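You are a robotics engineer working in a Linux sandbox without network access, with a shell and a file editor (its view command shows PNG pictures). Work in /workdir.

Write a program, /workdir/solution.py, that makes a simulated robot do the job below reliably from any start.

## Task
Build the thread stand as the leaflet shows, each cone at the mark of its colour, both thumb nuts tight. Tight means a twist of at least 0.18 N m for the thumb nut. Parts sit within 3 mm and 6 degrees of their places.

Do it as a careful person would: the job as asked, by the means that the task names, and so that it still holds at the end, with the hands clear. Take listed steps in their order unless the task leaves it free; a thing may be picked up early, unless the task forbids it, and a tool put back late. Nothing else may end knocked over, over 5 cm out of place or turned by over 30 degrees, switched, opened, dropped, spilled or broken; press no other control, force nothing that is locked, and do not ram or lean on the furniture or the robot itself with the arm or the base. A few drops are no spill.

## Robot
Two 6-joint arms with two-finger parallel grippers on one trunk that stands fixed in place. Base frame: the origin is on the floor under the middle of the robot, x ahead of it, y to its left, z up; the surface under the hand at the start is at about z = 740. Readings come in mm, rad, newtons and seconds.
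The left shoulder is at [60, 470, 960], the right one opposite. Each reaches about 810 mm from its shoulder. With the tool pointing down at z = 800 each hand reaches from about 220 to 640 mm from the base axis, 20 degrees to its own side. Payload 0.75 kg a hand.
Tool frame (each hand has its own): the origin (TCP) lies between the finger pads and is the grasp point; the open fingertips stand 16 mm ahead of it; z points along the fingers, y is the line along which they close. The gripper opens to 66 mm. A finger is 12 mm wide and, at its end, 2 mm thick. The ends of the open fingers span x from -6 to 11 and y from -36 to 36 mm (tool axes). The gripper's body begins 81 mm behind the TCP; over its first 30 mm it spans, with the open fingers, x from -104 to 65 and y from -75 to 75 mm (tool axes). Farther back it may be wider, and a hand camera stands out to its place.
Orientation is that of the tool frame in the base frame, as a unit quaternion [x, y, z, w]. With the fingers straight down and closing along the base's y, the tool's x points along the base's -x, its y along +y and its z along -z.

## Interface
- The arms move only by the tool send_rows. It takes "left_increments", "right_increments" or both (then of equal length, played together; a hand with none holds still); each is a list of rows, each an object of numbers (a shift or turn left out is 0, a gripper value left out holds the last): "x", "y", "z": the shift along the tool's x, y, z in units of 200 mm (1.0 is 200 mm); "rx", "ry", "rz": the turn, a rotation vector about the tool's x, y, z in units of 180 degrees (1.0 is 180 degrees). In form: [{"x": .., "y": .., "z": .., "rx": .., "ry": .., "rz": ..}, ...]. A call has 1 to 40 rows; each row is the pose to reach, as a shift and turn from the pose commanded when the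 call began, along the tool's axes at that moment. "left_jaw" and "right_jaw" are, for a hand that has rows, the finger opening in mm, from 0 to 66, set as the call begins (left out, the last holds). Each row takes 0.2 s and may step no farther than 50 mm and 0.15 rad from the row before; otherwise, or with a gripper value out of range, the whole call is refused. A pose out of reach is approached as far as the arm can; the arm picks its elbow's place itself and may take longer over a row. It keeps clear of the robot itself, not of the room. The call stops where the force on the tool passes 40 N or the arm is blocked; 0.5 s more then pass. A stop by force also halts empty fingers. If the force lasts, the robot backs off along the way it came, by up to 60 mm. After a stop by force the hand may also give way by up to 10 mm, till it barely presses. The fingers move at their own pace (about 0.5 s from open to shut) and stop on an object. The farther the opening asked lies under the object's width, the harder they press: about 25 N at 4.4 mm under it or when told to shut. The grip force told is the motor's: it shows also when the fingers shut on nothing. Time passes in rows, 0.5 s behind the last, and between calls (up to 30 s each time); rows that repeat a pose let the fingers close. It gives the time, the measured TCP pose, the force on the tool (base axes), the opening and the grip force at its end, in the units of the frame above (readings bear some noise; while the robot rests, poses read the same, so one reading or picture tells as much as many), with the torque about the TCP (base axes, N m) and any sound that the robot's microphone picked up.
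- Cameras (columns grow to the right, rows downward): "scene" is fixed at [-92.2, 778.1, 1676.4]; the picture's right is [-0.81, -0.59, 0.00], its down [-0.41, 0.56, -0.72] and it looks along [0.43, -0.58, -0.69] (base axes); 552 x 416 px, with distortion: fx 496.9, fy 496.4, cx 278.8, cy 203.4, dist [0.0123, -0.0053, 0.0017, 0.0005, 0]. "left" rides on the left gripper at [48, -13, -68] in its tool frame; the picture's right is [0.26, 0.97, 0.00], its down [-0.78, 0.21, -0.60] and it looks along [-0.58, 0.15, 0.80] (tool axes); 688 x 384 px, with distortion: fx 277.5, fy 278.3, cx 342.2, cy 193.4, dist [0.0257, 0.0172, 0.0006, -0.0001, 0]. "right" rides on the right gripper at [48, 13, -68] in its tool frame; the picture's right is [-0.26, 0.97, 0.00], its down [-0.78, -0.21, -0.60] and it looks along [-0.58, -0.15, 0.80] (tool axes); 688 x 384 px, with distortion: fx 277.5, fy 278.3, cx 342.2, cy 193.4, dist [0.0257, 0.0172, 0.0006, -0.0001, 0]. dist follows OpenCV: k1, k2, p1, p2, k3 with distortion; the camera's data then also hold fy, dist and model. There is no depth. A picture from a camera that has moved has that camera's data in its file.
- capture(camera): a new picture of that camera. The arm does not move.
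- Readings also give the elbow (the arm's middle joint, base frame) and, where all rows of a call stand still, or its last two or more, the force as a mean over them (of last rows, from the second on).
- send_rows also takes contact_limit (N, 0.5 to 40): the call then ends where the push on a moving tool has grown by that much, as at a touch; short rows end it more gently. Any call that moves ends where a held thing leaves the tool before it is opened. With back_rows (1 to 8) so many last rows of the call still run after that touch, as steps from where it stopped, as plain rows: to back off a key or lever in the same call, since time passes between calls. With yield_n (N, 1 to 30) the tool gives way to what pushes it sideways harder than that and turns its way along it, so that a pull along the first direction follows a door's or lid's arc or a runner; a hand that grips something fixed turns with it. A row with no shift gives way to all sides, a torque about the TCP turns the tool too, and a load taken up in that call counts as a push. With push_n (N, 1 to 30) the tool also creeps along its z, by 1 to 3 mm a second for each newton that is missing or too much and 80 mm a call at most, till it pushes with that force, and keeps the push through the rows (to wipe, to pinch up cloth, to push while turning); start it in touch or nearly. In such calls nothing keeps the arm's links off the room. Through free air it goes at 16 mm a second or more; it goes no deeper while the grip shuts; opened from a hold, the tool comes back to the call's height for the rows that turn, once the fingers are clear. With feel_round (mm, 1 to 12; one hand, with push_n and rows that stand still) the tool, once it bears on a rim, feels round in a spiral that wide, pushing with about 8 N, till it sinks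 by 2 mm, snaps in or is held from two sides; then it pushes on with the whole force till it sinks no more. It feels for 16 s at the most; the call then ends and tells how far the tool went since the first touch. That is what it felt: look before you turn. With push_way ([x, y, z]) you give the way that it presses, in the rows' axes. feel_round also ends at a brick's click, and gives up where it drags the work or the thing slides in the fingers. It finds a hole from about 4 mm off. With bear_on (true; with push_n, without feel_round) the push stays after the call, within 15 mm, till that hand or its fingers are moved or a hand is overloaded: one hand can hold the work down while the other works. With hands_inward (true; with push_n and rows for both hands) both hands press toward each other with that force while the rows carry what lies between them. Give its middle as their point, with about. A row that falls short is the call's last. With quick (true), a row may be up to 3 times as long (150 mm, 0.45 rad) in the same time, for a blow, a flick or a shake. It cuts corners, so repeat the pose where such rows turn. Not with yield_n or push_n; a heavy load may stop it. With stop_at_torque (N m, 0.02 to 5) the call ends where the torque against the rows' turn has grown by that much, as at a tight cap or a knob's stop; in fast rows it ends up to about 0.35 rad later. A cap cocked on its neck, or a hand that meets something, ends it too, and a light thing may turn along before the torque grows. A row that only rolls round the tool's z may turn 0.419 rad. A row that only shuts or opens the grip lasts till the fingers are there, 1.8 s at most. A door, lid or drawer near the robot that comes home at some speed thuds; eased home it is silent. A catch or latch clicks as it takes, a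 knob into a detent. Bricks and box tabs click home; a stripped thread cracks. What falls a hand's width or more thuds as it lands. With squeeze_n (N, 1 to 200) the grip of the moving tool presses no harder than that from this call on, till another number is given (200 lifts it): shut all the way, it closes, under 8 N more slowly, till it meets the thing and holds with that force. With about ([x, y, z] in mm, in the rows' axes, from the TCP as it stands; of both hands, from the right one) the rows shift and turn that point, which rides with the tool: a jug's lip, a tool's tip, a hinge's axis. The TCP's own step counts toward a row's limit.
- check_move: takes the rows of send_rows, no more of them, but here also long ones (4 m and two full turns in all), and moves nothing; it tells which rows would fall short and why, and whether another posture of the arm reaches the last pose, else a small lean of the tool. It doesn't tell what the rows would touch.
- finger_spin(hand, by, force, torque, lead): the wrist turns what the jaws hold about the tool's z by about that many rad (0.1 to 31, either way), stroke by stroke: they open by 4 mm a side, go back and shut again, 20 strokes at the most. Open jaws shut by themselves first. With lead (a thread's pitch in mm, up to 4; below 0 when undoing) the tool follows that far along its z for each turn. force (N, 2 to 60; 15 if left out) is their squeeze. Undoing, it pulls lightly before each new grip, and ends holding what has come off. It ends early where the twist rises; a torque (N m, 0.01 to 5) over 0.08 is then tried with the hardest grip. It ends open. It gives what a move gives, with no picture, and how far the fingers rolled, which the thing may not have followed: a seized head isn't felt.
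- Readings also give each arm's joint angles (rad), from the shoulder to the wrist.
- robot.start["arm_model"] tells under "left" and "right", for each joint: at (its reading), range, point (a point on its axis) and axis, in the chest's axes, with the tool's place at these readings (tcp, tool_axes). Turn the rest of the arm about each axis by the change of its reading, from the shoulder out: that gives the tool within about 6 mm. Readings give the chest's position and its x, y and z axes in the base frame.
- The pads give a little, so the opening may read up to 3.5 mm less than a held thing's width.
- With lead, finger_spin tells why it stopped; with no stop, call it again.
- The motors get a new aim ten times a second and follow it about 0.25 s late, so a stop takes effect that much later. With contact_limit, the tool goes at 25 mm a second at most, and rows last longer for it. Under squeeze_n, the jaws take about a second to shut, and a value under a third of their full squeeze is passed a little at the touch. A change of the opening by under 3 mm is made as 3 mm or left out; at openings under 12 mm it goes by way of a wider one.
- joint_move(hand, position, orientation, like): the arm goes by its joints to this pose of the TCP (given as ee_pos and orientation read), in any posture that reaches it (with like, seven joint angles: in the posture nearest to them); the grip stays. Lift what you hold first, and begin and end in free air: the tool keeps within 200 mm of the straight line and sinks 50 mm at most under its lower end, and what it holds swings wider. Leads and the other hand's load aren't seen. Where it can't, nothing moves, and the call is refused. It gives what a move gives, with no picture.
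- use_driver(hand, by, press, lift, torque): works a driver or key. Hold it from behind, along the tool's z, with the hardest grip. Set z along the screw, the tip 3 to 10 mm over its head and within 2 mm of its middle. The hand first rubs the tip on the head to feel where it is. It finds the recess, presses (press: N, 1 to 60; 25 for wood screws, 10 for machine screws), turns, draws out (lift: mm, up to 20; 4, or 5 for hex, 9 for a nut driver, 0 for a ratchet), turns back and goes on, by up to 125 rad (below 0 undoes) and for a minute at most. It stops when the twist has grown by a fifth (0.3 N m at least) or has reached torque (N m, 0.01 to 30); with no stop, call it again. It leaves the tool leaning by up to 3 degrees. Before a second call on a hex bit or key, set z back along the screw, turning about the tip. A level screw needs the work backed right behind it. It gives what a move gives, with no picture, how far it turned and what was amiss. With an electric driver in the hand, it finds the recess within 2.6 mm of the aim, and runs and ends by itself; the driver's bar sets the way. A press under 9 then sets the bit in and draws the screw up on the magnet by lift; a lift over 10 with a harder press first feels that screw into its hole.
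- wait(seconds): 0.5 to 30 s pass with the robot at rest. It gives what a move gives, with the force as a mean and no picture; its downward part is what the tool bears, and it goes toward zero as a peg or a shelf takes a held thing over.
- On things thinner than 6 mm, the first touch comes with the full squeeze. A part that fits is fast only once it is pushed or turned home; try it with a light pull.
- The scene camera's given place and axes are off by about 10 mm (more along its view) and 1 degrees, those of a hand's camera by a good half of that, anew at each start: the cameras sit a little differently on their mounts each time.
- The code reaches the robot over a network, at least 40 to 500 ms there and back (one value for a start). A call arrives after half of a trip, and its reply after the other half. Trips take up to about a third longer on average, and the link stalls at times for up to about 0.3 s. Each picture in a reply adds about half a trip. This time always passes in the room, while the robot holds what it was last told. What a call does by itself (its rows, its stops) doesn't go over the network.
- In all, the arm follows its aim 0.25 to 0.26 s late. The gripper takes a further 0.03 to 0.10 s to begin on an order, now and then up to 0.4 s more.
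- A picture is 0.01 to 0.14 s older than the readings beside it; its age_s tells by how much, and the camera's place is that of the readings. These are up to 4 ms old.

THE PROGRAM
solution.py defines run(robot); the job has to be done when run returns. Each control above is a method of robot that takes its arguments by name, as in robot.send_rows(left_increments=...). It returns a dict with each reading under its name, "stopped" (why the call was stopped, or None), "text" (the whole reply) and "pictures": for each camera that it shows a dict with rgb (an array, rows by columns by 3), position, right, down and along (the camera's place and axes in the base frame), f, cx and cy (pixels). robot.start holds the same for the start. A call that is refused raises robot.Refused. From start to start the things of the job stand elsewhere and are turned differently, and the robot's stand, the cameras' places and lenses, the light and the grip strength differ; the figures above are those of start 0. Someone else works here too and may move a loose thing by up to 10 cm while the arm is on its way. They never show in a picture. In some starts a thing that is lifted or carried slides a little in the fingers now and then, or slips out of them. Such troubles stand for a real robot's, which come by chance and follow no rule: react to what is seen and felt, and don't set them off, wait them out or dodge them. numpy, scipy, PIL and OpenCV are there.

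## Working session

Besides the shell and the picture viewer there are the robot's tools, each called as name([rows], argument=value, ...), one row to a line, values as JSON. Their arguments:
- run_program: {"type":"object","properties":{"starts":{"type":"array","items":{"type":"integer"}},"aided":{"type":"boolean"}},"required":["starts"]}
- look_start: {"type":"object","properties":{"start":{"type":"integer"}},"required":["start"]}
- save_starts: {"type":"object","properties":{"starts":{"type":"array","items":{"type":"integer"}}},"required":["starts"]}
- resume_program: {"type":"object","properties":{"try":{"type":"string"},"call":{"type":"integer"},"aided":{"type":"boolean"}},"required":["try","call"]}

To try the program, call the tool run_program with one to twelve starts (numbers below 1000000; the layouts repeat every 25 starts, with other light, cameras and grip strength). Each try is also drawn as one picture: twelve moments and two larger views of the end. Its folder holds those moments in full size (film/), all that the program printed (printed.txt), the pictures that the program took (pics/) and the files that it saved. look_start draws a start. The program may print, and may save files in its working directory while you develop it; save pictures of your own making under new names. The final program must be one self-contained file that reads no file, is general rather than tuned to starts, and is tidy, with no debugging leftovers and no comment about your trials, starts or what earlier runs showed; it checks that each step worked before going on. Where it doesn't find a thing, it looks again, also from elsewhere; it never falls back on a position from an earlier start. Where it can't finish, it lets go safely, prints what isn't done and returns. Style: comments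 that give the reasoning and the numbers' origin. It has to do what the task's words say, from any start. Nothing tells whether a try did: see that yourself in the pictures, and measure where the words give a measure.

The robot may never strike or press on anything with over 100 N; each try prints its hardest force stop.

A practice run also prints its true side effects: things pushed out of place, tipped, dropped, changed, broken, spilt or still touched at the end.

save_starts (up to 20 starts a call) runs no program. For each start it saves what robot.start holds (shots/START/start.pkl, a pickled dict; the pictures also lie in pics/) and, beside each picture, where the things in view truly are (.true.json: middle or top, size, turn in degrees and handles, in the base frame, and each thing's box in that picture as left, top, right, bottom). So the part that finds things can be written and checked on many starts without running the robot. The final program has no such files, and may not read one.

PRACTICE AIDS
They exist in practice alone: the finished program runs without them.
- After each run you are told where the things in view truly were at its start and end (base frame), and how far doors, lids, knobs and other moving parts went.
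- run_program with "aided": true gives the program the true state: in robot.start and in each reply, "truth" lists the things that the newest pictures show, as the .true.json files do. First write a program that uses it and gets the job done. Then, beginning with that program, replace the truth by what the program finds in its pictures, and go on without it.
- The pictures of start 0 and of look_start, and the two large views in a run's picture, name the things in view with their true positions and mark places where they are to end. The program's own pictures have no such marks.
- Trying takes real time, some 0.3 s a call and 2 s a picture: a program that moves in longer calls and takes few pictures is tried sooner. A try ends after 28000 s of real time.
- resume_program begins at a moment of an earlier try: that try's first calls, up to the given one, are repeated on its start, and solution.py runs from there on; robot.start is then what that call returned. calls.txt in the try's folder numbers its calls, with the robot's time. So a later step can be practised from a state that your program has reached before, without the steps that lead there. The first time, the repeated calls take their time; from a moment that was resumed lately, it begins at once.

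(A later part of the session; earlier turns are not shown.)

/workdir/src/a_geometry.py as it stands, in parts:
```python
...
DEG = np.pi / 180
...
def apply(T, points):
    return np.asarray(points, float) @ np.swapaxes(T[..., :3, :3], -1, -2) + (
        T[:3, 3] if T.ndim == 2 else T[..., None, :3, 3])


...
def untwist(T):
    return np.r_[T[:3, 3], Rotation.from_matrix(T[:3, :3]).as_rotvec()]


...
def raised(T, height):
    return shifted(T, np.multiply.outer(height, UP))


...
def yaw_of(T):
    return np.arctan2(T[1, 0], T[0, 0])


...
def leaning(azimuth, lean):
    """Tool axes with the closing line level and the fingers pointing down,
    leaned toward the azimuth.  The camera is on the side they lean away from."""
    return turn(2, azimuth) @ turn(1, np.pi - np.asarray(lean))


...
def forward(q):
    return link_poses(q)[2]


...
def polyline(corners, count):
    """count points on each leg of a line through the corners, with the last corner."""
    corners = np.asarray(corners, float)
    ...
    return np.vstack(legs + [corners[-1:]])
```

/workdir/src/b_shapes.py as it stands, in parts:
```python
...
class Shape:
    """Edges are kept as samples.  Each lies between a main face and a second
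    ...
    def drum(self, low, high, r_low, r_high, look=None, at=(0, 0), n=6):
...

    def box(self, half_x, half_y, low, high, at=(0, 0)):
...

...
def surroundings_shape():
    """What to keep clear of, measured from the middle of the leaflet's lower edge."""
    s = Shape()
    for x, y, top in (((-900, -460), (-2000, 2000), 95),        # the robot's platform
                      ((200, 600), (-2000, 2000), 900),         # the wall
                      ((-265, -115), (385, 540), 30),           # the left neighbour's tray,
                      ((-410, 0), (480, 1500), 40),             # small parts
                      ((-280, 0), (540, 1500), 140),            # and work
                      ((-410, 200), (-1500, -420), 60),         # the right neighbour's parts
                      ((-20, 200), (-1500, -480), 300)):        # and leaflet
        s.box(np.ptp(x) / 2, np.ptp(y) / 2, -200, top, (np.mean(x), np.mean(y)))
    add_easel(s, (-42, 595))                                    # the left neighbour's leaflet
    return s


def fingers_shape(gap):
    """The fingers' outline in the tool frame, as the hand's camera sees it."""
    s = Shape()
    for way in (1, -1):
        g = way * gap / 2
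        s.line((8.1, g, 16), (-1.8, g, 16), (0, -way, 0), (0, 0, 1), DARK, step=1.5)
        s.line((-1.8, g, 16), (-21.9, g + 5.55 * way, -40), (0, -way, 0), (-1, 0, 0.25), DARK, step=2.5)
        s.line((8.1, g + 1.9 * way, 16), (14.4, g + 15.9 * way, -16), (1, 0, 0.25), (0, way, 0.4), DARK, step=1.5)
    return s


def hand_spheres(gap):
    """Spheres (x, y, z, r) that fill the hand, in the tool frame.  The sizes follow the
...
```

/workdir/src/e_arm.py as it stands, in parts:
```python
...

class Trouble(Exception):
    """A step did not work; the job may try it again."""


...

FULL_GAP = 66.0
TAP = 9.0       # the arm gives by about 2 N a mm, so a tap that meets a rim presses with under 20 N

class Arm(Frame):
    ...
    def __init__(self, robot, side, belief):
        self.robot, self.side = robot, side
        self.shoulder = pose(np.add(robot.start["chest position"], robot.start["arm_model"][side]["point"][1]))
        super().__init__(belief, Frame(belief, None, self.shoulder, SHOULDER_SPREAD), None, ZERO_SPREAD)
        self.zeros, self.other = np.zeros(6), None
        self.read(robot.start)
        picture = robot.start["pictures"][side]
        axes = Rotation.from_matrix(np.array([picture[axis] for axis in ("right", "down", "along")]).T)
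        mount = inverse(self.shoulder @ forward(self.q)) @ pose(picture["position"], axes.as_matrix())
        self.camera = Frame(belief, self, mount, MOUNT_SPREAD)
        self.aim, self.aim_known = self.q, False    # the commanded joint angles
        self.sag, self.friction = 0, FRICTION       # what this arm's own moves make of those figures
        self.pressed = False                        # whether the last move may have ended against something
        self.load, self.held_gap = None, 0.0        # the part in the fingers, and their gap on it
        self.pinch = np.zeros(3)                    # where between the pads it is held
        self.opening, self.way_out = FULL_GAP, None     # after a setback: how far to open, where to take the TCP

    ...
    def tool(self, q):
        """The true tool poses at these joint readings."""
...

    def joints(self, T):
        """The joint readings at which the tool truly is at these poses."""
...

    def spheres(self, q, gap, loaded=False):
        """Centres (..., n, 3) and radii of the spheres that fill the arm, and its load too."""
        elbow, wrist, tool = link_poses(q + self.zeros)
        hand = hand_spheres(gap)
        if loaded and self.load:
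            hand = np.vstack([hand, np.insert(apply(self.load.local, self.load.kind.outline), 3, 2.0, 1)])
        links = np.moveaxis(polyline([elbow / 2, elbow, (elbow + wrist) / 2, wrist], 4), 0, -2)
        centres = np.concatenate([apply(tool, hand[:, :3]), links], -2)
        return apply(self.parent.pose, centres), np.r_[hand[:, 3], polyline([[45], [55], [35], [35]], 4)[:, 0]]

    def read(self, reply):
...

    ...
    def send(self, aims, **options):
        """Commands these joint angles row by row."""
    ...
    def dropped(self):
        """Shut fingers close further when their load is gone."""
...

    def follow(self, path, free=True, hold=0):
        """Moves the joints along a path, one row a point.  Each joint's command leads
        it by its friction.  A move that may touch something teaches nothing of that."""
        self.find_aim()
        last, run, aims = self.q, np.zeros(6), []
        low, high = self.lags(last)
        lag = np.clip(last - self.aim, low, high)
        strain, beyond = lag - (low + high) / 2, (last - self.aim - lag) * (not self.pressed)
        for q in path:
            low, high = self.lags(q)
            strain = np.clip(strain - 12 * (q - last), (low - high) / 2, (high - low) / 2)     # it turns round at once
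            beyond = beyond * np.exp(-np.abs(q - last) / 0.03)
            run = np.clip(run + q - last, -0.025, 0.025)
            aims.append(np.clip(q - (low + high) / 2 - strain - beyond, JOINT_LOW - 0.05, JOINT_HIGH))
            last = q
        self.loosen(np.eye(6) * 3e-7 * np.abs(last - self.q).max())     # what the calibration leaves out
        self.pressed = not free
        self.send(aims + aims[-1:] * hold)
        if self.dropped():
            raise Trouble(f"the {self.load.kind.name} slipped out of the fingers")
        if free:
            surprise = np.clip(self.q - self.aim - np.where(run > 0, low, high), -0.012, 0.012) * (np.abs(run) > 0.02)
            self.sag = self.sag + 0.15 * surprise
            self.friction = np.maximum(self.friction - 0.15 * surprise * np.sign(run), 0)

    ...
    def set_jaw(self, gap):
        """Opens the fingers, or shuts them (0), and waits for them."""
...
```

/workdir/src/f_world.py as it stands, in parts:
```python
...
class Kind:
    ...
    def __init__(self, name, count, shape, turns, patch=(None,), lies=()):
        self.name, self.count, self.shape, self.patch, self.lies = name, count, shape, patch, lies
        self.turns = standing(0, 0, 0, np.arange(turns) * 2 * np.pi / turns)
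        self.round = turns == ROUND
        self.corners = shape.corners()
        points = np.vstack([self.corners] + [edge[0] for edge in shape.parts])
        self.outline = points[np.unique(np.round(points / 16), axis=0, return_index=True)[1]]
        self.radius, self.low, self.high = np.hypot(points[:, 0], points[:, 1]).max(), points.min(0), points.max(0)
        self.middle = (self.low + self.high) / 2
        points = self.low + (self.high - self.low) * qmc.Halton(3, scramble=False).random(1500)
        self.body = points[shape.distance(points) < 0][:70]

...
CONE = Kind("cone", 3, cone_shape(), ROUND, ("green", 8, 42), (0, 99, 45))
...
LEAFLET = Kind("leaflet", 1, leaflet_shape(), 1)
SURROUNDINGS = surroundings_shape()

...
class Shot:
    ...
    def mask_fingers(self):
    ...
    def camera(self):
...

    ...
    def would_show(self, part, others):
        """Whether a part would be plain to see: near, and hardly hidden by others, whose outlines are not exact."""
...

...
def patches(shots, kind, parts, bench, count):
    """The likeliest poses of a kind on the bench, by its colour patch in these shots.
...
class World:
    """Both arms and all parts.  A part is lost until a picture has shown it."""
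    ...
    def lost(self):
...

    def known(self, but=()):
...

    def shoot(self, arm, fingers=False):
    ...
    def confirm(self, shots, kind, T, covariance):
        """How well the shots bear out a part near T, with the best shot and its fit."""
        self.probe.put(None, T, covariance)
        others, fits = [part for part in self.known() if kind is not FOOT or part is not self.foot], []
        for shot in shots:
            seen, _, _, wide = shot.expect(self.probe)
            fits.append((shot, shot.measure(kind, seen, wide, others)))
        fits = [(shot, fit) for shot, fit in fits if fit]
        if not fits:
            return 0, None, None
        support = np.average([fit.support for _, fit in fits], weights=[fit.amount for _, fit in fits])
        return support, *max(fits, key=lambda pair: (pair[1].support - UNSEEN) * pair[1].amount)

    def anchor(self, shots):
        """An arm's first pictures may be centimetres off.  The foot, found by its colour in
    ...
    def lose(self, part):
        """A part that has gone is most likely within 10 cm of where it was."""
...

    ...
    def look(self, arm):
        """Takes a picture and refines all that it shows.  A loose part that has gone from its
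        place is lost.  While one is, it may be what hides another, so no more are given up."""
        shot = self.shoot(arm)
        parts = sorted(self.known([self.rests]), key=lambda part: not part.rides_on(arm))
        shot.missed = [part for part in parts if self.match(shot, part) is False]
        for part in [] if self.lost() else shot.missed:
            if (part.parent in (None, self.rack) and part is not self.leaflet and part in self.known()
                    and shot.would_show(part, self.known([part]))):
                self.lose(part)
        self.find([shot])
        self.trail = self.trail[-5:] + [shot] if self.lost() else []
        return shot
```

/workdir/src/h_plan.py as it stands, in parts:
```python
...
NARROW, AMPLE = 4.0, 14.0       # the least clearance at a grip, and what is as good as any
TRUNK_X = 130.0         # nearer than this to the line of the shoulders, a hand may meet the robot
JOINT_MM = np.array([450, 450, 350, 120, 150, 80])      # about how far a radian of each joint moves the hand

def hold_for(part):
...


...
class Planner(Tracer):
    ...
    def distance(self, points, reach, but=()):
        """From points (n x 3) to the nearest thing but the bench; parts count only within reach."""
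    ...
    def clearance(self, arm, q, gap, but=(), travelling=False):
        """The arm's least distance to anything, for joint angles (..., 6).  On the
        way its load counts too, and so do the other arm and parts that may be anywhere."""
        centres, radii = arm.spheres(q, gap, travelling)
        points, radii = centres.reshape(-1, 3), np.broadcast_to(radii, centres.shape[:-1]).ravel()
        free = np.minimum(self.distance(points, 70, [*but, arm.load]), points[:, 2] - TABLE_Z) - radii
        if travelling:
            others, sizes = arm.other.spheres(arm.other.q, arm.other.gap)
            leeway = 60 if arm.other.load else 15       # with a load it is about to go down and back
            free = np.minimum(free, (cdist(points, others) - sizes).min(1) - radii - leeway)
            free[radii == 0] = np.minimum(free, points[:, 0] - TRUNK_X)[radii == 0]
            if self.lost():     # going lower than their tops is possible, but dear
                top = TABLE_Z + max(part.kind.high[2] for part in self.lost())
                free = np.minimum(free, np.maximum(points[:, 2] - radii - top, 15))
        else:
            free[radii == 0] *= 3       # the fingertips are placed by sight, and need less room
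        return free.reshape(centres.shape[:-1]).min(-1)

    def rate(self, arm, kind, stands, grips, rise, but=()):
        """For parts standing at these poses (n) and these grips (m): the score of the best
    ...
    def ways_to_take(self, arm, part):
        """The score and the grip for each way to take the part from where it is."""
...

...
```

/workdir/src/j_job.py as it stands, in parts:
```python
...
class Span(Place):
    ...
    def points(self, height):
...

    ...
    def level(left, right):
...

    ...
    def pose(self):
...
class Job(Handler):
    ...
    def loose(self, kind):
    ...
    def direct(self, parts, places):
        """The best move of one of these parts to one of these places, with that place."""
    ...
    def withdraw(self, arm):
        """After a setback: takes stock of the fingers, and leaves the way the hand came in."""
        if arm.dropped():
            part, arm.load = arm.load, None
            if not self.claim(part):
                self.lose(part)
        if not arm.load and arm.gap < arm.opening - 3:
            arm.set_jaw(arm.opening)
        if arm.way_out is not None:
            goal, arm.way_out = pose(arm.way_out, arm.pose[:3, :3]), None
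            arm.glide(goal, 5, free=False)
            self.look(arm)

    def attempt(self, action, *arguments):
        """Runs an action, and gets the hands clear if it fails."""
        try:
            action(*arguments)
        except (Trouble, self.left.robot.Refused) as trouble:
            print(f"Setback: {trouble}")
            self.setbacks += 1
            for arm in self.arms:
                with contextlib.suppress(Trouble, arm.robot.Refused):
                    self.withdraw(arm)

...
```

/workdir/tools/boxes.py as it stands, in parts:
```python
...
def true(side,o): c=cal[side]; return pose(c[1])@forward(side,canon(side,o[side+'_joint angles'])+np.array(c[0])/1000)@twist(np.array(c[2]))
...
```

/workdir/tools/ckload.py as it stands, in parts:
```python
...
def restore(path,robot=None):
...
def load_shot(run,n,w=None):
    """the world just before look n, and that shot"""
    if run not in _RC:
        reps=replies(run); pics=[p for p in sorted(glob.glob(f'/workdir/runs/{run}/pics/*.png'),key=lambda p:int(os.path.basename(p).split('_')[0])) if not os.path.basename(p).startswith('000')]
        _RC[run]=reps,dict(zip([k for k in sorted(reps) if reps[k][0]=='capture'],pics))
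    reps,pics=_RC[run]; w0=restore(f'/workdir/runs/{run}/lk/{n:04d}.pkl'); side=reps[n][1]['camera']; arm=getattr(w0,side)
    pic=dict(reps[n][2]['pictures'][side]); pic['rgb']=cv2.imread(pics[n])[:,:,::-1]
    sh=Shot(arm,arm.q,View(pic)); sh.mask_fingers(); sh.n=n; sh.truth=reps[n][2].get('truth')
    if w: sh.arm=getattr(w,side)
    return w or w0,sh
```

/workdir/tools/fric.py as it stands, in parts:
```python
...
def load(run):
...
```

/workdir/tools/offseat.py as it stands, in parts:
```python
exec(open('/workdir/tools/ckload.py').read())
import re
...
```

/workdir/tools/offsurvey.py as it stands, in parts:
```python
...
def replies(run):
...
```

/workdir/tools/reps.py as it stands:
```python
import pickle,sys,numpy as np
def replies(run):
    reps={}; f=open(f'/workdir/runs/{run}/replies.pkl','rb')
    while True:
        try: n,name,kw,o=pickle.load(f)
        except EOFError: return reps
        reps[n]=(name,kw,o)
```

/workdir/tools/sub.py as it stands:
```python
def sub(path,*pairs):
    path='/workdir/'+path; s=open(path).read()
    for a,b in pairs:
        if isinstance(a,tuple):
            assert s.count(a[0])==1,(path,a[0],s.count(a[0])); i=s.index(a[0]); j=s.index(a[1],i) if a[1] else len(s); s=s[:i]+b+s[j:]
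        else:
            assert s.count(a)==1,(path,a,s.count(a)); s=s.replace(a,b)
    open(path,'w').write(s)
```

View /workdir/v/a.png

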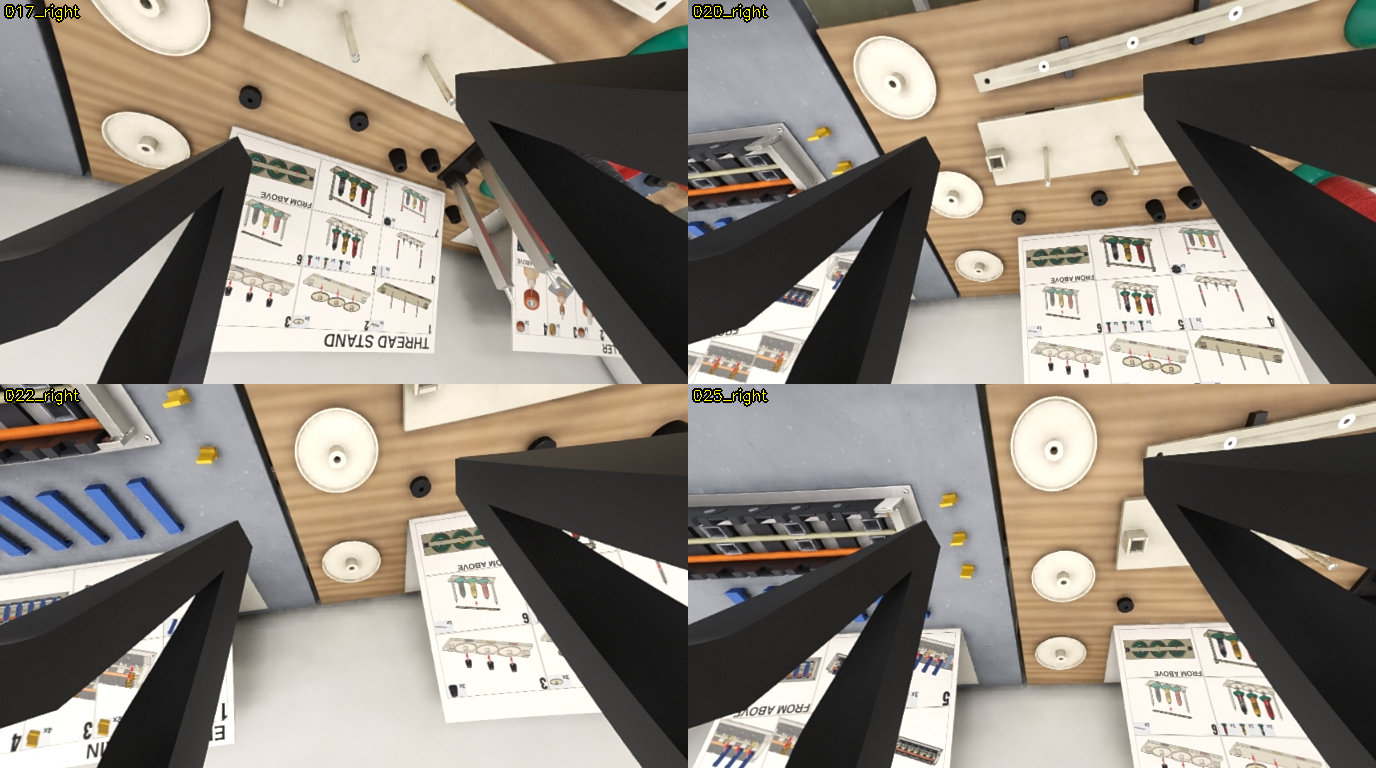

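```bash
cd /workdir; cat > /tmp/t13.py <<'E'
exec(open('/workdir/tools/ckload.py').read())
reps=replies('023_start37')
w=restore('/workdir/runs/023_start37/ck/0000.pkl')
allp=[p for p in sorted(glob.glob('/workdir/runs/023_start37/pics/*.png'),key=lambda p:int(os.path.basename(p).split('_')[0])) if not os.path.basename(p).startswith('000')]
caps=[k for k in sorted(reps) if reps[k][0]=='capture']
class R:
    def capture(s,camera): return {'pictures':{camera:s.pic}}
rb=R(); shots=[]
for n,p in list(zip(caps,allp))[:8]:
    side=reps[n][1]['camera']; arm=getattr(w,side); arm.robot=rb
    for a in w.arms: a.read(reps[n-1][2])
    rb.pic=dict(reps[n][2]['pictures'][side]); rb.pic['rgb']=cv2.imread(p)[:,:,::-1]
    shots.append(World.shoot(w,arm,True)); print(n,side,[round(f.support,2) for f in shots[-1].fits.values()],untwist(arm.camera.local)[:3].round(1))
w.anchor(shots[:4])
for sh in shots[4:]:
    for T in patches([sh],FOOT,[],w.leaflet.pose,2):
        s,_,fit=w.confirm([sh],FOOT,T,FOOT.level(5)); print(T[:3,3].round(),round(yaw_of(T)/DEG,1),s,fit and fit.amount)
E
OMP_NUM_THREADS=1 python /tmp/t13.py; cat src/c_vision.py | sed -n 95,212p
```

```text
5 left [np.float64(0.6)] [ 49.3 -15.3 -68.9]
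7 left [np.float64(0.95)] [ 53.3 -13.9 -78.9]
9 left [np.float64(0.98)] [ 53.4 -13.9 -79.4]
11 left [np.float64(0.99)] [ 53.4 -14.  -79.7]
14 right [] [ 49.2  13.3 -66.6]
16 right [] [ 49.2  13.3 -66.6]
18 right [np.float64(0.93)] [ 37.4   8.7 -63.8]
20 right [np.float64(0.9)] [ 37.    8.7 -64.2]
[440. -49. 740.] 3.0 0.5960676938843813 33.35244990362105
[437.  56. 740.] 4.5 0.5812187120670158 40.483710782441676
[437.  77. 740.] 1.5 0.5409366988329334 50.86898204024526
[806.  92. 740.] -10.5 0 None
[776.  95. 740.] -1.5 0.67198699629421 7.790368640329328
[761. -61. 740.] -15.0 0.23981893021255926 34.96313603293432
[782. 116. 740.] 3.0 0 None
[767. 239. 740.] 6.0 0 None
        The cameras' grain alone gives steps of up to about 1.5."""
        step = step * self.gain
        size = np.where((look == 0).all(-1), np.sqrt((step * step).mean(-1)), (step * look).sum(-1))
        return np.maximum(size - 1.5, 0) / (np.abs(size) + 5), size

    def profiles(self, s, reach, pitch):
        """Edge strength along each sample's normal, from -reach to reach pixels."""
        t = np.arange(-np.ceil(reach / pitch) - 1, np.ceil(reach / pitch) + 2) * pitch
        line = s.uv[:, None] + t[:, None] * s.normal[:, None]
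        side = (s.normal[:, ::-1] * (-1, 1))[:, None]
        colour = sum(self.colours(line + k * side) for k in (-1, 0, 1)) / 3
        strength, size = self.strength((colour[:, 2:] - colour[:, :-2]) / (2 * pitch), s.look[:, None])
        return t[1:-1], strength * self.shows(line[:, 1:-1], 1), size

    def slide(self, s, root, prior):
        """The best twist among those that mainly shift the part in the picture."""
        to_shift = s.motion.mean(0) @ root
        reach = np.minimum(3.5 * np.linalg.norm(to_shift, axis=1), 120)
        pitch = max(1.5, np.sqrt(reach.prod()) / 30)
        grid = np.stack(np.meshgrid(*(np.arange(-(r // pitch), r // pitch + 1) * pitch for r in reach)), -1)
        z = grid.reshape(-1, 2) @ np.linalg.pinv(to_shift, 1e-3).T
        z = z[(z * z).sum(1) < 3.6 ** 2]
        few = np.unique(np.linspace(0, len(s.uv) - 1, 70).astype(int))
        uv = s.uv[few] + np.einsum("nij,hj->hni", s.motion[few] @ root, z)
        width = max(1.5, pitch)
        step = (self.colours(uv + width * s.normal[few]) - self.colours(uv - width * s.normal[few])) / 4
        strength = np.where(self.shows(uv), self.strength(step, s.look[few])[0], 0.2)
        return z[np.argmax(strength @ s.share[few] * len(s.uv) / len(few) - prior * (z * z).sum(1))]

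    def shake(self, s, root, start, spread, prior):
        """Cross-entropy search over all six freedoms, on ever sharper edge profiles."""
        across = s.across @ root
        reach = np.clip(3 * np.sqrt(np.einsum("ni,ij,nj->n", across, spread, across)).max(), 4, 45)
        t, strength, _ = self.profiles(s, reach, 1.0)
        strength = strength.astype(np.float32)
        random, mean = np.random.default_rng(0), np.zeros(6)
        for _ in range(8):
            size = np.sqrt(np.einsum("ni,ij,nj->n", across, spread, across).mean())
            if size < 0.5:
                break
            wide = 2 * int(size / 3) + 1
            soft = cv2.blur(cv2.dilate(strength, np.ones((1, wide), np.uint8)), (wide, 1))
            z = mean + random.standard_normal((700, 6)) @ matrix_root(spread).T
            index = np.clip(np.round(z @ across.T - t[0]), 0, len(t) - 1).astype(int)
            score = soft[np.arange(len(across)), index] @ s.share - prior * ((start + z) ** 2).sum(1)
            best = z[np.argsort(-score)[:25]]
            mean, spread = best.mean(0), 1.3 * np.cov(best.T) + 0.03 * spread
        return start + mean

    def nearest_edges(self, s, reach):
        """For each sample the offset to the likeliest edge near it, and its strength."""
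        t, strength, size = self.profiles(s, reach + 1, 0.5)
        peak = (size[:, 1:-1] >= size[:, :-2]) & (size[:, 1:-1] > size[:, 2:])
        score = np.where(peak, strength[:, 1:-1] * np.exp(-2 * (t[1:-1] / reach) ** 2), 0)
        rows, k = np.arange(len(score)), score.argmax(1) + 1
        before, at, after = size[rows, k - 1], size[rows, k], size[rows, k + 1]
        offset = t[k] + np.clip(0.25 * (before - after) / np.minimum(before - 2 * at + after, -1e-6), -0.5, 0.5)
        return offset, strength[rows, k] * (score.max(1) > 0)

    def fit(self, shape, T, covariance, hidden=None):
        """Fits a shape that is expected at T, with this covariance of its twist."""
        root, prior = matrix_root(covariance), 0.15
        s = self.samples(shape, T, hidden)
        if s is None:
            return None
        z, spread = np.zeros(6), np.eye(6)
        to_shift = s.motion.mean(0) @ root
        rest = np.eye(6) - np.linalg.pinv(to_shift, 1e-3) @ to_shift
        wobble, unslid = (np.sqrt(((s.across @ root @ m) ** 2).sum(1).mean()) for m in (spread, rest))
        if wobble > 2 and wobble > 2.5 * unslid:
            z = self.slide(s, root, prior)
            spread = rest + (np.eye(6) - rest) * (max(1.0, unslid) / wobble) ** 2
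            s = self.samples(shape, T @ twist(root @ z), hidden)
        if s is not None and wobble > 0.8:
            z = self.shake(s, root, z, spread, prior)
        for reach in (3.0, 2.2, 2.0):
            s = self.samples(shape, T @ twist(root @ z), hidden)
            if s is None:
                return None
            offset, strength = self.nearest_edges(s, reach)
            noise = 0.2 * s.count / s.free + s.count * (0.25 ** 2 + (0.2 * self.focal[0] / s.depth) ** 2)
            across, step = s.across @ root, np.zeros(6)
            for _ in range(4):
                miss = offset - across @ step
                weight = np.minimum(2 * strength, 1) / (1 + (2.5 * miss / reach) ** 2) ** 2 / noise
                step = np.linalg.solve(across.T @ (weight[:, None] * across) + np.eye(6),
                                       across.T @ (weight * offset) - z)
            z = z + step
        allowed = np.hypot(1.3, 0.45 * self.focal[0] / s.depth)     # close up, the shapes' own errors show
        found = np.minimum(3 * strength, 1) * np.exp(-(miss / allowed) ** 2)
        return Fit(T @ twist(root @ z), s, weight, offset - across @ step, found)


class Fit:
    """pose: in the camera frame.  information, pull: the normal equations of a twist
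    from it.  support: the share of the edges found.  amount: how much edge was in view.
    merit: by how much the edges found outweigh those missed."""

    def __init__(self, T, samples, weight, miss, found):
        self.pose, self.samples, self.found = T, samples, found
        self.information = samples.across.T @ (weight[:, None] * samples.across)
        self.pull = samples.across.T @ (weight * miss)
        self.amount = samples.share.sum()
        self.support = found @ samples.share / self.amount
        self.merit = (self.support - 0.5) * self.amount

    def pull_from(self, T):
        return self.pull + self.information @ untwist(inverse(T) @ self.pose)

    def evidence(self, T, covariance):
        """The log likelihood of the edges found, were the part at T with this covariance."""
        pull, widening = self.pull_from(T), np.eye(6) + self.information @ covariance
        return (pull @ covariance @ np.linalg.solve(widening, pull) - np.linalg.slogdet(widening)[1]) / 2


def matrix_root(covariance):
    values, vectors = np.linalg.eigh(covariance)
    return vectors * np.sqrt(np.maximum(values, 1e-14))
```

```bash
cd /workdir; python - <<'E'
import json,glob,numpy as np,collections
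for s in range(20):
    t=[]
    for f in glob.glob(f'/workdir/shots/{s}/pics/*scene*.true.json'):
        t=json.load(open(f)); t=t if isinstance(t,list) else t.get('things',t)
    d=collections.defaultdict(list)
    for x in t:
        c=x.get('centre') or x.get('top')
        if c: d[x['name']].append(int(c[0]))
    print(s,{k[:13]:min(v) for k,v in d.items() if any(w in k for w in('foot','dish','guide','binding','leaflet','thumb','holder'))})
E
cat > /tmp/t14.py <<'E'
exec(open('/workdir/tools/ckload.py').read())
for run in sorted(glob.glob('/workdir/runs/023_start*')):
    w=restore(sorted(glob.glob(run+'/ck/*.pkl'))[-1]); out=[]
    for arm in w.arms:
        T=pose((260,200 if arm.side=='left' else -100,760),leaning(0,0.2)); q=arm.joints(T)
        H=hand_spheres(44)[:,:3]
        d=apply(arm.shoulder@forward(q),H)-apply(T,H); out.append((d[:,0].min().round(),d[:,0].max().round(),d[:,2].mean().round()))
    print(run[-7:],w.leaflet.pose[:2,3].round(),np.array(out).tolist())
E
OMP_NUM_THREADS=1 python /tmp/t14.py
```

```text
0 {'thread stand ': 437, 'cone dish': 323, 'cone holder': 538, 'binding threa': 308, 'thread guide ': 310, 'thumb nut': 530}
1 {'thread stand ': 448, 'cone dish': 312, 'cone holder': 559, 'binding threa': 313, 'thread guide ': 316, 'thumb nut': 549}
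2 {'thread stand ': 435, 'cone dish': 300, 'cone holder': 538, 'binding threa': 315, 'thread guide ': 305, 'thumb nut': 562}
3 {'thread stand ': 426, 'cone dish': 319, 'cone holder': 555, 'binding threa': 290, 'thread guide ': 302, 'thumb nut': 560}
4 {'thread stand ': 426, 'cone dish': 325, 'cone holder': 555, 'binding threa': 296, 'thread guide ': 294, 'thumb nut': 529}
5 {'thread stand ': 444, 'cone dish': 324, 'cone holder': 548, 'binding threa': 307, 'thread guide ': 323, 'thumb nut': 552}
6 {'thread stand ': 423, 'cone dish': 327, 'cone holder': 523, 'binding threa': 309, 'thread guide ': 310, 'thumb nut': 540}
7 {'thread stand ': 450, 'cone dish': 324, 'cone holder': 275, 'binding threa': 316, 'thread guide ': 338, 'thumb nut': 554}
8 {'thread stand ': 442, 'cone dish': 375, 'cone holder': 555, 'binding threa': 316, 'thread guide ': 317, 'thumb nut': 543}
9 {'thread stand ': 429, 'cone dish': 340, 'cone holder': 555, 'binding threa': 303, 'thread guide ': 318, 'thumb nut': 537}
10 {'thread stand ': 436, 'cone dish': 313, 'cone holder': 540, 'binding threa': 335, 'thread guide ': 304, 'thumb nut': 537}
11 {'thread stand ': 439, 'cone dish': 329, 'cone holder': 542, 'binding threa': 335, 'thread guide ': 333, 'thumb nut': 542}
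12 {'thread stand ': 442, 'cone dish': 315, 'cone holder': 578, 'binding threa': 335, 'thread guide ': 315, 'thumb nut': 558}
13 {'thread stand ': 444, 'cone dish': 302, 'cone holder': 546, 'binding threa': 288, 'thread guide ': 287, 'thumb nut': 569}
14 {'thread stand ': 436, 'cone dish': 329, 'cone holder': 548, 'binding threa': 286, 'thread guide ': 300, 'thumb nut': 568}
15 {'thread stand ': 400, 'cone dish': 293, 'cone holder': 515, 'binding threa': 285, 'thread guide ': 297, 'thumb nut': 514}
16 {'thread stand ': 429, 'cone dish': 331, 'cone holder': 593, 'binding threa': 302, 'thread guide ': 307, 'thumb nut': 585}
17 {'thread stand ': 430, 'cone dish': 333, 'cone holder': 536, 'binding threa': 292, 'thread guide ': 293, 'thumb nut': 568}
18 {'thread stand ': 429, 'cone dish': 331, 'cone holder': 581, 'binding threa': 335, 'thread guide ': 309, 'thumb nut': 577}
19 {'thread stand ': 451, 'cone dish': 309, 'cone holder': 561, 'binding threa': 343, 'thread guide ': 318, 'thumb nut': 571}
start15 [595. 154.] [[-1.0, 3.0, -0.0], [-3.0, 4.0, 2.0]]
start17 [642.  61.] [[-3.0, 1.0, 0.0], [-3.0, 4.0, -1.0]]
start25 [651.  55.] [[1.0, 5.0, 0.0], [-3.0, 3.0, 1.0]]
start29 [638.  63.] [[1.0, 3.0, 0.0], [-3.0, -0.0, 1.0]]
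start30 [649. 111.] [[-3.0, -3.0, 1.0], [1.0, 7.0, 1.0]]
start31 [643. 107.] [[-0.0, 2.0, 1.0], [2.0, 12.0, 1.0]]
start32 [645. 160.] [[-2.0, 2.0, 1.0], [-4.0, -2.0, 2.0]]
start33 [650.  65.] [[-1.0, 8.0, 2.0], [-4.0, -1.0, -2.0]]
start34 [643.  40.] [[2.0, 7.0, 0.0], [-3.0, 1.0, 1.0]]
start35 [642.  46.] [[-3.0, 0.0, 2.0], [2.0, 4.0, 2.0]]
start36 [650.  45.] [[-5.0, 3.0, 3.0], [-1.0, 8.0, 1.0]]
start37 [642.  78.] [[-0.0, 5.0, 1.0], [-1.0, 4.0, -0.0]]
```

```bash
cd /workdir; cat > /tmp/e.py <<'E'
exec(open('tools/sub.py').read())
sub('src/b_shapes.py',
("""    for x, y, top in (((-900, -460), (-2000, 2000), 95),        # the robot's platform
                      ((200, 600), (-2000, 2000), 900),         # the wall
""","""    for x, y, top in (((200, 600), (-2000, 2000), 900),         # the wall
"""),
("""def fingers_shape(gap):""","""def trunk_shape():
    \"\"\"The robot's platform and the bases of its arms, in the base frame, as check_move reports them.\"\"\"
    s = Shape()
    s.box(150, 2000, 0, 840)
    for y in (470, -470):
        s.drum(840, 1020, 72, 72, at=(60, y))
    return s


def fingers_shape(gap):"""))
sub('src/f_world.py',
("SURROUNDINGS = surroundings_shape()","SURROUNDINGS, TRUNK = surroundings_shape(), trunk_shape()"),
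("""        for arm in self.arms:
            self.anchor(""","""        for shot in shots:
            shot.mask_fingers()     # anew, now that the cameras' mounts are known better
        for arm in self.arms:
            self.anchor("""),
("""        self.middle = (self.low + self.high) / 2
""","""        self.middle, self.size = (self.low + self.high) / 2, np.linalg.norm(self.high - self.low)
"""),
("""        place is lost.  While one is, it may be what hides another, so no more are given up.\"\"\"""",
"""        place is lost.  While one is, it may be what hides another, unless that is far larger.\"\"\""""),
("""        for part in [] if self.lost() else shot.missed:
            if (part.parent in (None, self.rack) and part is not self.leaflet and part in self.known()
                    and shot.would_show(part, self.known([part]))):
""","""        cover = max((part.kind.size for part in self.lost()), default=0)
        for part in shot.missed:
            if (part.parent in (None, self.rack) and part is not self.leaflet and part in self.known()
                    and part.kind.size > 2 * cover and shot.would_show(part, self.known([part]))):
"""))
sub('src/h_plan.py',
("""TRUNK_X = 130.0         # nearer than this to the line of the shoulders, a hand may meet the robot
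""","""TRUNK_MARGIN = 32.0     # the robot keeps its hands about this far from its trunk
TRUNK_X = 130.0         # nearer than this to the line of the shoulders, the fingers may meet their own arm
"""),
("""            free[radii == 0] *= 3       # the fingertips are placed by sight, and need less room
""","""            free[radii == 0] *= 3       # the fingertips are placed by sight, and need less room
        near = (points[:, 0] < 310) & (radii < FOREARM_RADIUS)      # hand and load; the links spring from the trunk
        free[near] = np.minimum(free[near], TRUNK.distance(points[near]) - radii[near] - TRUNK_MARGIN)
"""))
sub('src/e_arm.py',
("""class Trouble(Exception):
    \"\"\"A step did not work; the job may try it again.\"\"\"
""","""class Trouble(Exception):
    \"\"\"A step did not work; the job may try it again.\"\"\"
"""),
("FULL_GAP = 66.0\n","FULL_GAP, FOREARM_RADIUS = 66.0, 35.0\nHELD_UP = 15.0  # a free move ends within 8 mm of its goal\n"),
("""        return apply(self.parent.pose, centres), np.r_[hand[:, 3], polyline([[45], [55], [35], [35]], 4)[:, 0]]""",
"""        radii = polyline(np.c_[[45, 55, FOREARM_RADIUS, FOREARM_RADIUS]], 4)[:, 0]
        return apply(self.parent.pose, centres), np.r_[hand[:, 3], radii]"""),
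("""        self.pressed = False                        # whether the last move may have ended against something
""","""        self.pressed = False                        # whether the last move may have ended against something
        self.bumped = False                         # whether it has met something where all should be free
"""),
("""        self.pressed = not free
        self.send(aims + aims[-1:] * hold)
        if self.dropped():
            raise Trouble(f"the {self.load.kind.name} slipped out of the fingers")
        if free:
""","""        self.pressed = True
        self.send(aims + aims[-1:] * hold)
        if self.dropped():
            raise Trouble(f"the {self.load.kind.name} slipped out of the fingers")
        if free and (self.pose - self.tool(last))[2, 3] > HELD_UP:
            self.bumped = True
            raise Trouble(f"the {self.side} hand has come down on something")
        if free:
            self.pressed = False
"""))
sub('src/j_job.py',
("""        if not arm.load and arm.gap < arm.opening - 3:
            arm.set_jaw(arm.opening)
""","""        if arm.bumped:      # most likely on a cone that has been moved
            arm.bumped, arm.way_out = False, raised(arm.pose, 50)[:3, 3] if arm.way_out is None else arm.way_out
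            for cone in self.loose(CONE):
                if cone is not arm.load and np.linalg.norm((cone.pose - arm.pose)[:2, 3]) < 200:
                    self.lose(cone)
        if not arm.load and arm.gap < arm.opening - 3:
            arm.set_jaw(arm.opening)
"""))
E
python /tmp/e.py; cat src/g_trace.py; grep -n "glide(\|follow(" src/*.py | grep -v "free=False"
```

```text
# ----------------------------------------------------------------------------
# Finding a part that has fallen, however it lies.
# ----------------------------------------------------------------------------

LIKELY, CERTAIN = 0.25, 0.55        # how well its trace is filled; how many of its edges are found


def filled(tally, points):
    """1 where all shots show something strange, 0 where none can tell, and below 0 once a third show wood."""
    strange, views = tally.at(points)
    return (3 * strange - 2 * views) / np.maximum(views, 2)


class Tracer(World):
    """What is neither wood nor a known part leaves a trace in the shots.  A lost part is first
    laid into the space that all traces share, then fitted to the edges of each shot in turn."""

    def __init__(self, robot):
        super().__init__(robot)
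        self.random = np.random.default_rng(0)

    def trace_in(self, shot, kind):
        """Like Shot.likeness.  On bare wood all that is strange counts.  Against the grey mat and the white
        parts only a deep colour does, or white against the mat; before the bench only a vivid colour."""
        camera = inverse(self.leaflet.pose) @ shot.camera
        eye, rays = camera[:3, 3], shot.view.rays() @ camera[:3, :3].T
        ground = eye + rays * (eye[2] - 1) / np.maximum(-rays[:, 2:], 0.01)
        before = ground[:, 0] < BENCH_FRONT + 6
        foreign, known = before | SURROUNDINGS.hides(eye, ground, 0), self.known()
        own = (shot.likeness("white", known) if kind.patch[0] == "white" else
               shot.likeness("deep", [part for part in known if part.kind.patch[0] != "white"]))
        trace = np.maximum(shot.likeness("strange", known) * shot.view.without(foreign | (ground[:, 1] < MAT_EDGE)),
                           own[..., :1] * shot.view.without(foreign))
        return np.maximum(trace, shot.likeness("vivid", known)[..., :1] * shot.view.without(~before) * (kind is CONE))

    def lay_in(self, tally, kind, x, y):
        """The poses near x, y that fill the trace best, with their scores.  Each way
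        in which the part may lie is improved on its own, by random nudges."""
        T = kind.restings(x, y)
        sizes = np.r_[(kind.high - kind.middle) + 12, 0.5, 0.5, 0.5]
        for generation in range(24):
            shape = (len(T), 30)
            nudges = (sizes * self.random.standard_normal((*shape, 6)) * (self.random.random((*shape, 6)) < 0.4)
                      * 0.03 ** self.random.random((*shape, 1)))
            nudges[:, 0] = 0
            pivots = self.random.choice(kind.body, shape)
            turns = Rotation.from_rotvec(nudges[..., 3:].reshape(-1, 3)).as_matrix().reshape(*shape, 3, 3)
            trials = T[:, None] @ pose(pivots + nudges[..., :3], turns) @ pose(-pivots)
            heights = kind.lowest(trials) - TABLE_Z     # it most likely touches the bench
            aloft = np.maximum(heights, -20 * (kind is CONE)) * (np.arange(shape[1]) % 2 == 0)
            trials = raised(trials, aloft - heights)
            scores = filled(tally, apply(trials, kind.body)).mean(-1) - np.abs(aloft) / 300
            order = np.argsort(-scores.max(1))[:max(12, len(T) - 3 * (generation > 3))]
            T, scores = trials[order, scores[order].argmax(1)], scores[order].max(1)
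        distinct = []
        for score, candidate in zip(scores, T):
            if score > max(LIKELY, scores[0] - 0.25) and all(kind.apart(candidate, other) > 12 for _, other in distinct):
                distinct.append((score, candidate))
        return distinct

    def bear_out(self, kind, T):
        """Fits a kind near T to the shots, the nearest first.  Gives the share of its edges
        that they all find for one pose (0 unless three show it from different sides), and that pose."""
        trial, noise, others = Frame(Belief(), None, T, kind.askew(4)), kind.askew(0.6), self.known()
        rays = {shot: apply(T, kind.middle) - shot.camera[:3, 3] for shot in self.trail}
        shots = sorted(rays, key=lambda shot: np.linalg.norm(rays[shot]))
        for shot in shots:
            seen = inverse(shot.camera) @ trial.local
            fit = shot.measure(kind, seen, trial.belief.covariance + noise, others)
            if fit and fit.support > SEEN:
                trial.belief.update(np.eye(6), fit.information, fit.pull_from(seen), noise)
        fits = {shot: shot.measure(kind, inverse(shot.camera) @ trial.local, noise, others) for shot in shots}
        sides = unit(np.array([rays[shot] for shot in shots if fits[shot] and fits[shot].support > SEEN]).reshape(-1, 3))
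        if len(sides) < 3 or cdist(sides, sides).max() < 0.5:
            return 0, T
        supports, amounts = zip(*((fit.support, fit.amount) for fit in fits.values() if fit))
        return np.average(supports, weights=amounts), trial.local

    def trace(self):
        """Searches the last shots for the lost parts.  Gives the points of what needs more looks, the likeliest first."""
        hints = []
        for part in self.lost() if self.trail else []:
            kind = part.kind
            if not kind.lies:
                continue
            tally = Tally({shot: self.trace_in(shot, kind) for shot in self.trail})
            rating = np.max([cv2.GaussianBlur(filled(tally, bench_plane(level)).clip(0, 1), (0, 0), min(kind.high[:2]) / 2.5 / CELL)
                             for level in (6, 18, 32)], 0)
            cells = itertools.islice(peaks(rating, self.leaflet.pose, LIKELY, 1.5 * kind.high.max()), 3)
            laid = sorted((pair for cell in cells for pair in self.lay_in(tally, kind, BENCH_X[cell], BENCH_Y[cell])),
                          key=lambda pair: -pair[0])
            poses = [T for _, T in laid[:10]]
            if poses and kind in (HOLDER, NUT):     # so stout that a trace hardly tells how they lie
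                poses += list(kind.restings(*apply(poses[0], kind.middle)[:2]))
            support, T = max((self.bear_out(kind, T) for T in poses if len(self.trail) > 2),
                             key=lambda pair: pair[0], default=(0, None))
            if support > CERTAIN:
                self.recover(part, T)
            else:
                hints += [(score, apply(T, kind.body)) for score, T in laid]
        return [points for _, points in sorted(hints, key=lambda hint: -hint[0])]

    def recover(self, part, T):
        """Takes a lost part to be near T: level on the bench if it looks so, else askew."""
        kind, (x, y, _) = part.kind, apply(T, part.kind.middle)
        if kind.round:      # so that one of its turns has the fingers' closing line level
            T = standing(*T[:3, 3], np.arctan2(T[1, 2], T[0, 2])) @ pose(R=turn(1, tilt_of(T)))
        level = kind.lying(x, y, yaw_of(T), 0.0)
        if kind.apart(T, level) < 3.5:
            part.stand(level, kind.level(3))
        else:
            part.rest(None, T, kind.askew(2), kind.askew(3), LIFT)
        if kind is POST and tilt_of(T) < 25 * DEG:      # it may stand in the rack or a socket
            part.lift = RACK_LIFT
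        for shot in self.trail:
            self.match(shot, part)
src/e_arm.py:136:    def follow(self, path, free=True, hold=0):
src/e_arm.py:175:    def glide(self, goal, step=8.0, **options):
src/e_arm.py:176:        self.follow(self.line(goal, step), **options)
src/e_arm.py:186:            self.glide(goal, 4, hold=1)
src/e_arm.py:199:        self.glide(self.tool(q - TAP * down), 4, hold=1)
src/e_arm.py:208:            self.follow([self.q + step], hold=1)
src/i_handle.py:77:        arm.follow(self.route(arm, arm.joints(T)))
src/i_handle.py:164:        arm.glide(tool(APPROACH / 3))
src/i_handle.py:168:        arm.glide(tool(5), 4)
src/i_handle.py:262:        arm.glide(way_out, 7)
src/i_handle.py:310:        arm.glide(tools(4)[0], 6)
src/i_handle.py:313:                arm.follow(arm.joints(tools(2))[done::-1])
src/i_handle.py:329:        arm.glide(tools(40)[done], 6)
```

```bash
cd /workdir; cat > /tmp/e.py <<'E'
exec(open('tools/sub.py').read())
sub('src/e_arm.py',
("""            self.bumped = True
""","""            self.bumped = True
            if self.way_out is None:
                self.way_out = raised(self.pose, 50)[:3, 3]
"""))
sub('src/j_job.py',
("""            arm.bumped, arm.way_out = False, raised(arm.pose, 50)[:3, 3] if arm.way_out is None else arm.way_out
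""","""            arm.bumped = False
"""))
E
python /tmp/e.py; cat /tmp/t7.py; cat > /tmp/t15.py <<'E'
exec(open('/workdir/tools/ckload.py').read())
for run in sys.argv[1:]:
    cks=sorted(glob.glob(f'/workdir/runs/{run}/ck/*.pkl'))
    for ck in cks[1:3]:
        w=restore(ck)
        if not w.lost(): break
    out=[]
    for m in (32,-100):
        TRUNK_MARGIN=m; o=[]
        for p in w.known():
            if p.kind in HOLDS and p.pose[0,3]<345:
                if p.kind is BAR:
                    f=w.direct([p],[w.span]); o.append(('bar',int(p.pose[0,3]),f and round(f[0].score,1)))
                else: o.append((p.kind.name,int(p.pose[0,3]),round(max((w.ways_to_take(a,p)[0]-hold_for(p).costs).max() for a in w.arms),1)))
        out.append(o)
    print(run,'  '.join(f'{a[0]}@{a[1]} {a[2]}/{b[2]}' for a,b in zip(*out)))
E
OMP_NUM_THREADS=1 python /tmp/t15.py $(cd runs; ls -d 023_start* 022_start13 022_start14 022_start16 022_start18 022_start19 2>/dev/null) 2>&1 | tail -20
```

```text
exec(open('/workdir/tools/ckload.py').read())
import re
for r in sys.argv[1:]:
    L=open(f'/workdir/runs/{r}/log.txt').read().split('\n')
    ck=None; hold=0
    for l in L:
        if l.startswith('== checkpoint'): 
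            ck=int(l.split()[-1])
            if hold==3: break
        if 'SEATED' in l and 'holder True' in l: hold+=1
    w=restore(f'/workdir/runs/{r}/ck/{ck:04d}.pkl'); w.setbacks=0; t=time.time()
    s=f'{r} foot {w.foot.pose[:2,3].round()}'
    for k in range(4):
        f=w.bring_out_nut()
        if not f: break
        m=f[0]; s+=f' | {m.part.pose[:2,3].round()}->{m.goal[:2,3].round()} {m.arm.side[0]} {m.score:.1f}'; m.part.stand(m.goal,NUT.level(1))
    with w.supposing(w.before(w.nuts[0])):
        nuts=w.loose(NUT); a=w.direct(nuts,w.nuts[:1]); b=w.direct([n for n in nuts if not a or n is not a[0].part],w.nuts[1:])
    print(s,'=> left',a and round(a[0].score,1),'right',b and round(b[0].score,1),'%.0fs'%(time.time()-t),flush=True)
022_start13 cone@293 10.3/10.3  bar@291 13.1/13.1  dish@304 13.7/13.7
022_start14 cone@283 10.2/10.2  bar@295 12.1/12.1  dish@322 11.8/11.8
022_start16 cone@299 10.4/10.4  bar@306 13.1/13.1  dish@330 11.8/11.8
022_start18 cone@341 9.6/10.0  bar@313 11.9/12.8  dish@334 13.2/13.1
022_start19 cone@342 10.3/10.3  bar@315 11.9/11.9  dish@304 11.7/11.7
023_start15 cone@283 10.0/10.4  bar@295 13.0/13.0  dish@291 13.7/13.7
023_start17 cone@287 10.5/10.5  bar@289 11.8/11.8  dish@329 11.8/11.8
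023_start25 cone@311 10.4/10.4  bar@313 12.3/12.3  dish@326 11.8/11.8
023_start29 cone@293 10.2/10.2  bar@293 13.1/13.1  dish@325 11.7/11.7
023_start30 cone@307 10.4/10.4  bar@325 13.1/13.1  dish@328 12.1/12.1
023_start31 cone@305 10.1/10.1  bar@307 13.2/13.2  dish@326 12.7/12.7
023_start32 cone@310 10.5/10.5  bar@332 13.0/13.0  dish@319 13.7/13.7  holder@270 12.4/12.5
023_start33 cone@316 10.2/10.2  bar@322 11.5/11.5
023_start34 cone@303 10.3/10.3  bar@316 12.3/12.3  dish@335 11.8/11.8
023_start35 cone@327 9.8/9.8  bar@296 11.7/11.7  dish@307 11.8/11.8
023_start36 cone@340 10.2/10.2  bar@335 11.7/11.7  dish@328 11.8/11.8
023_start37 cone@328 9.4/9.7  bar@310 11.0/11.2  dish@310 11.6/11.6
```

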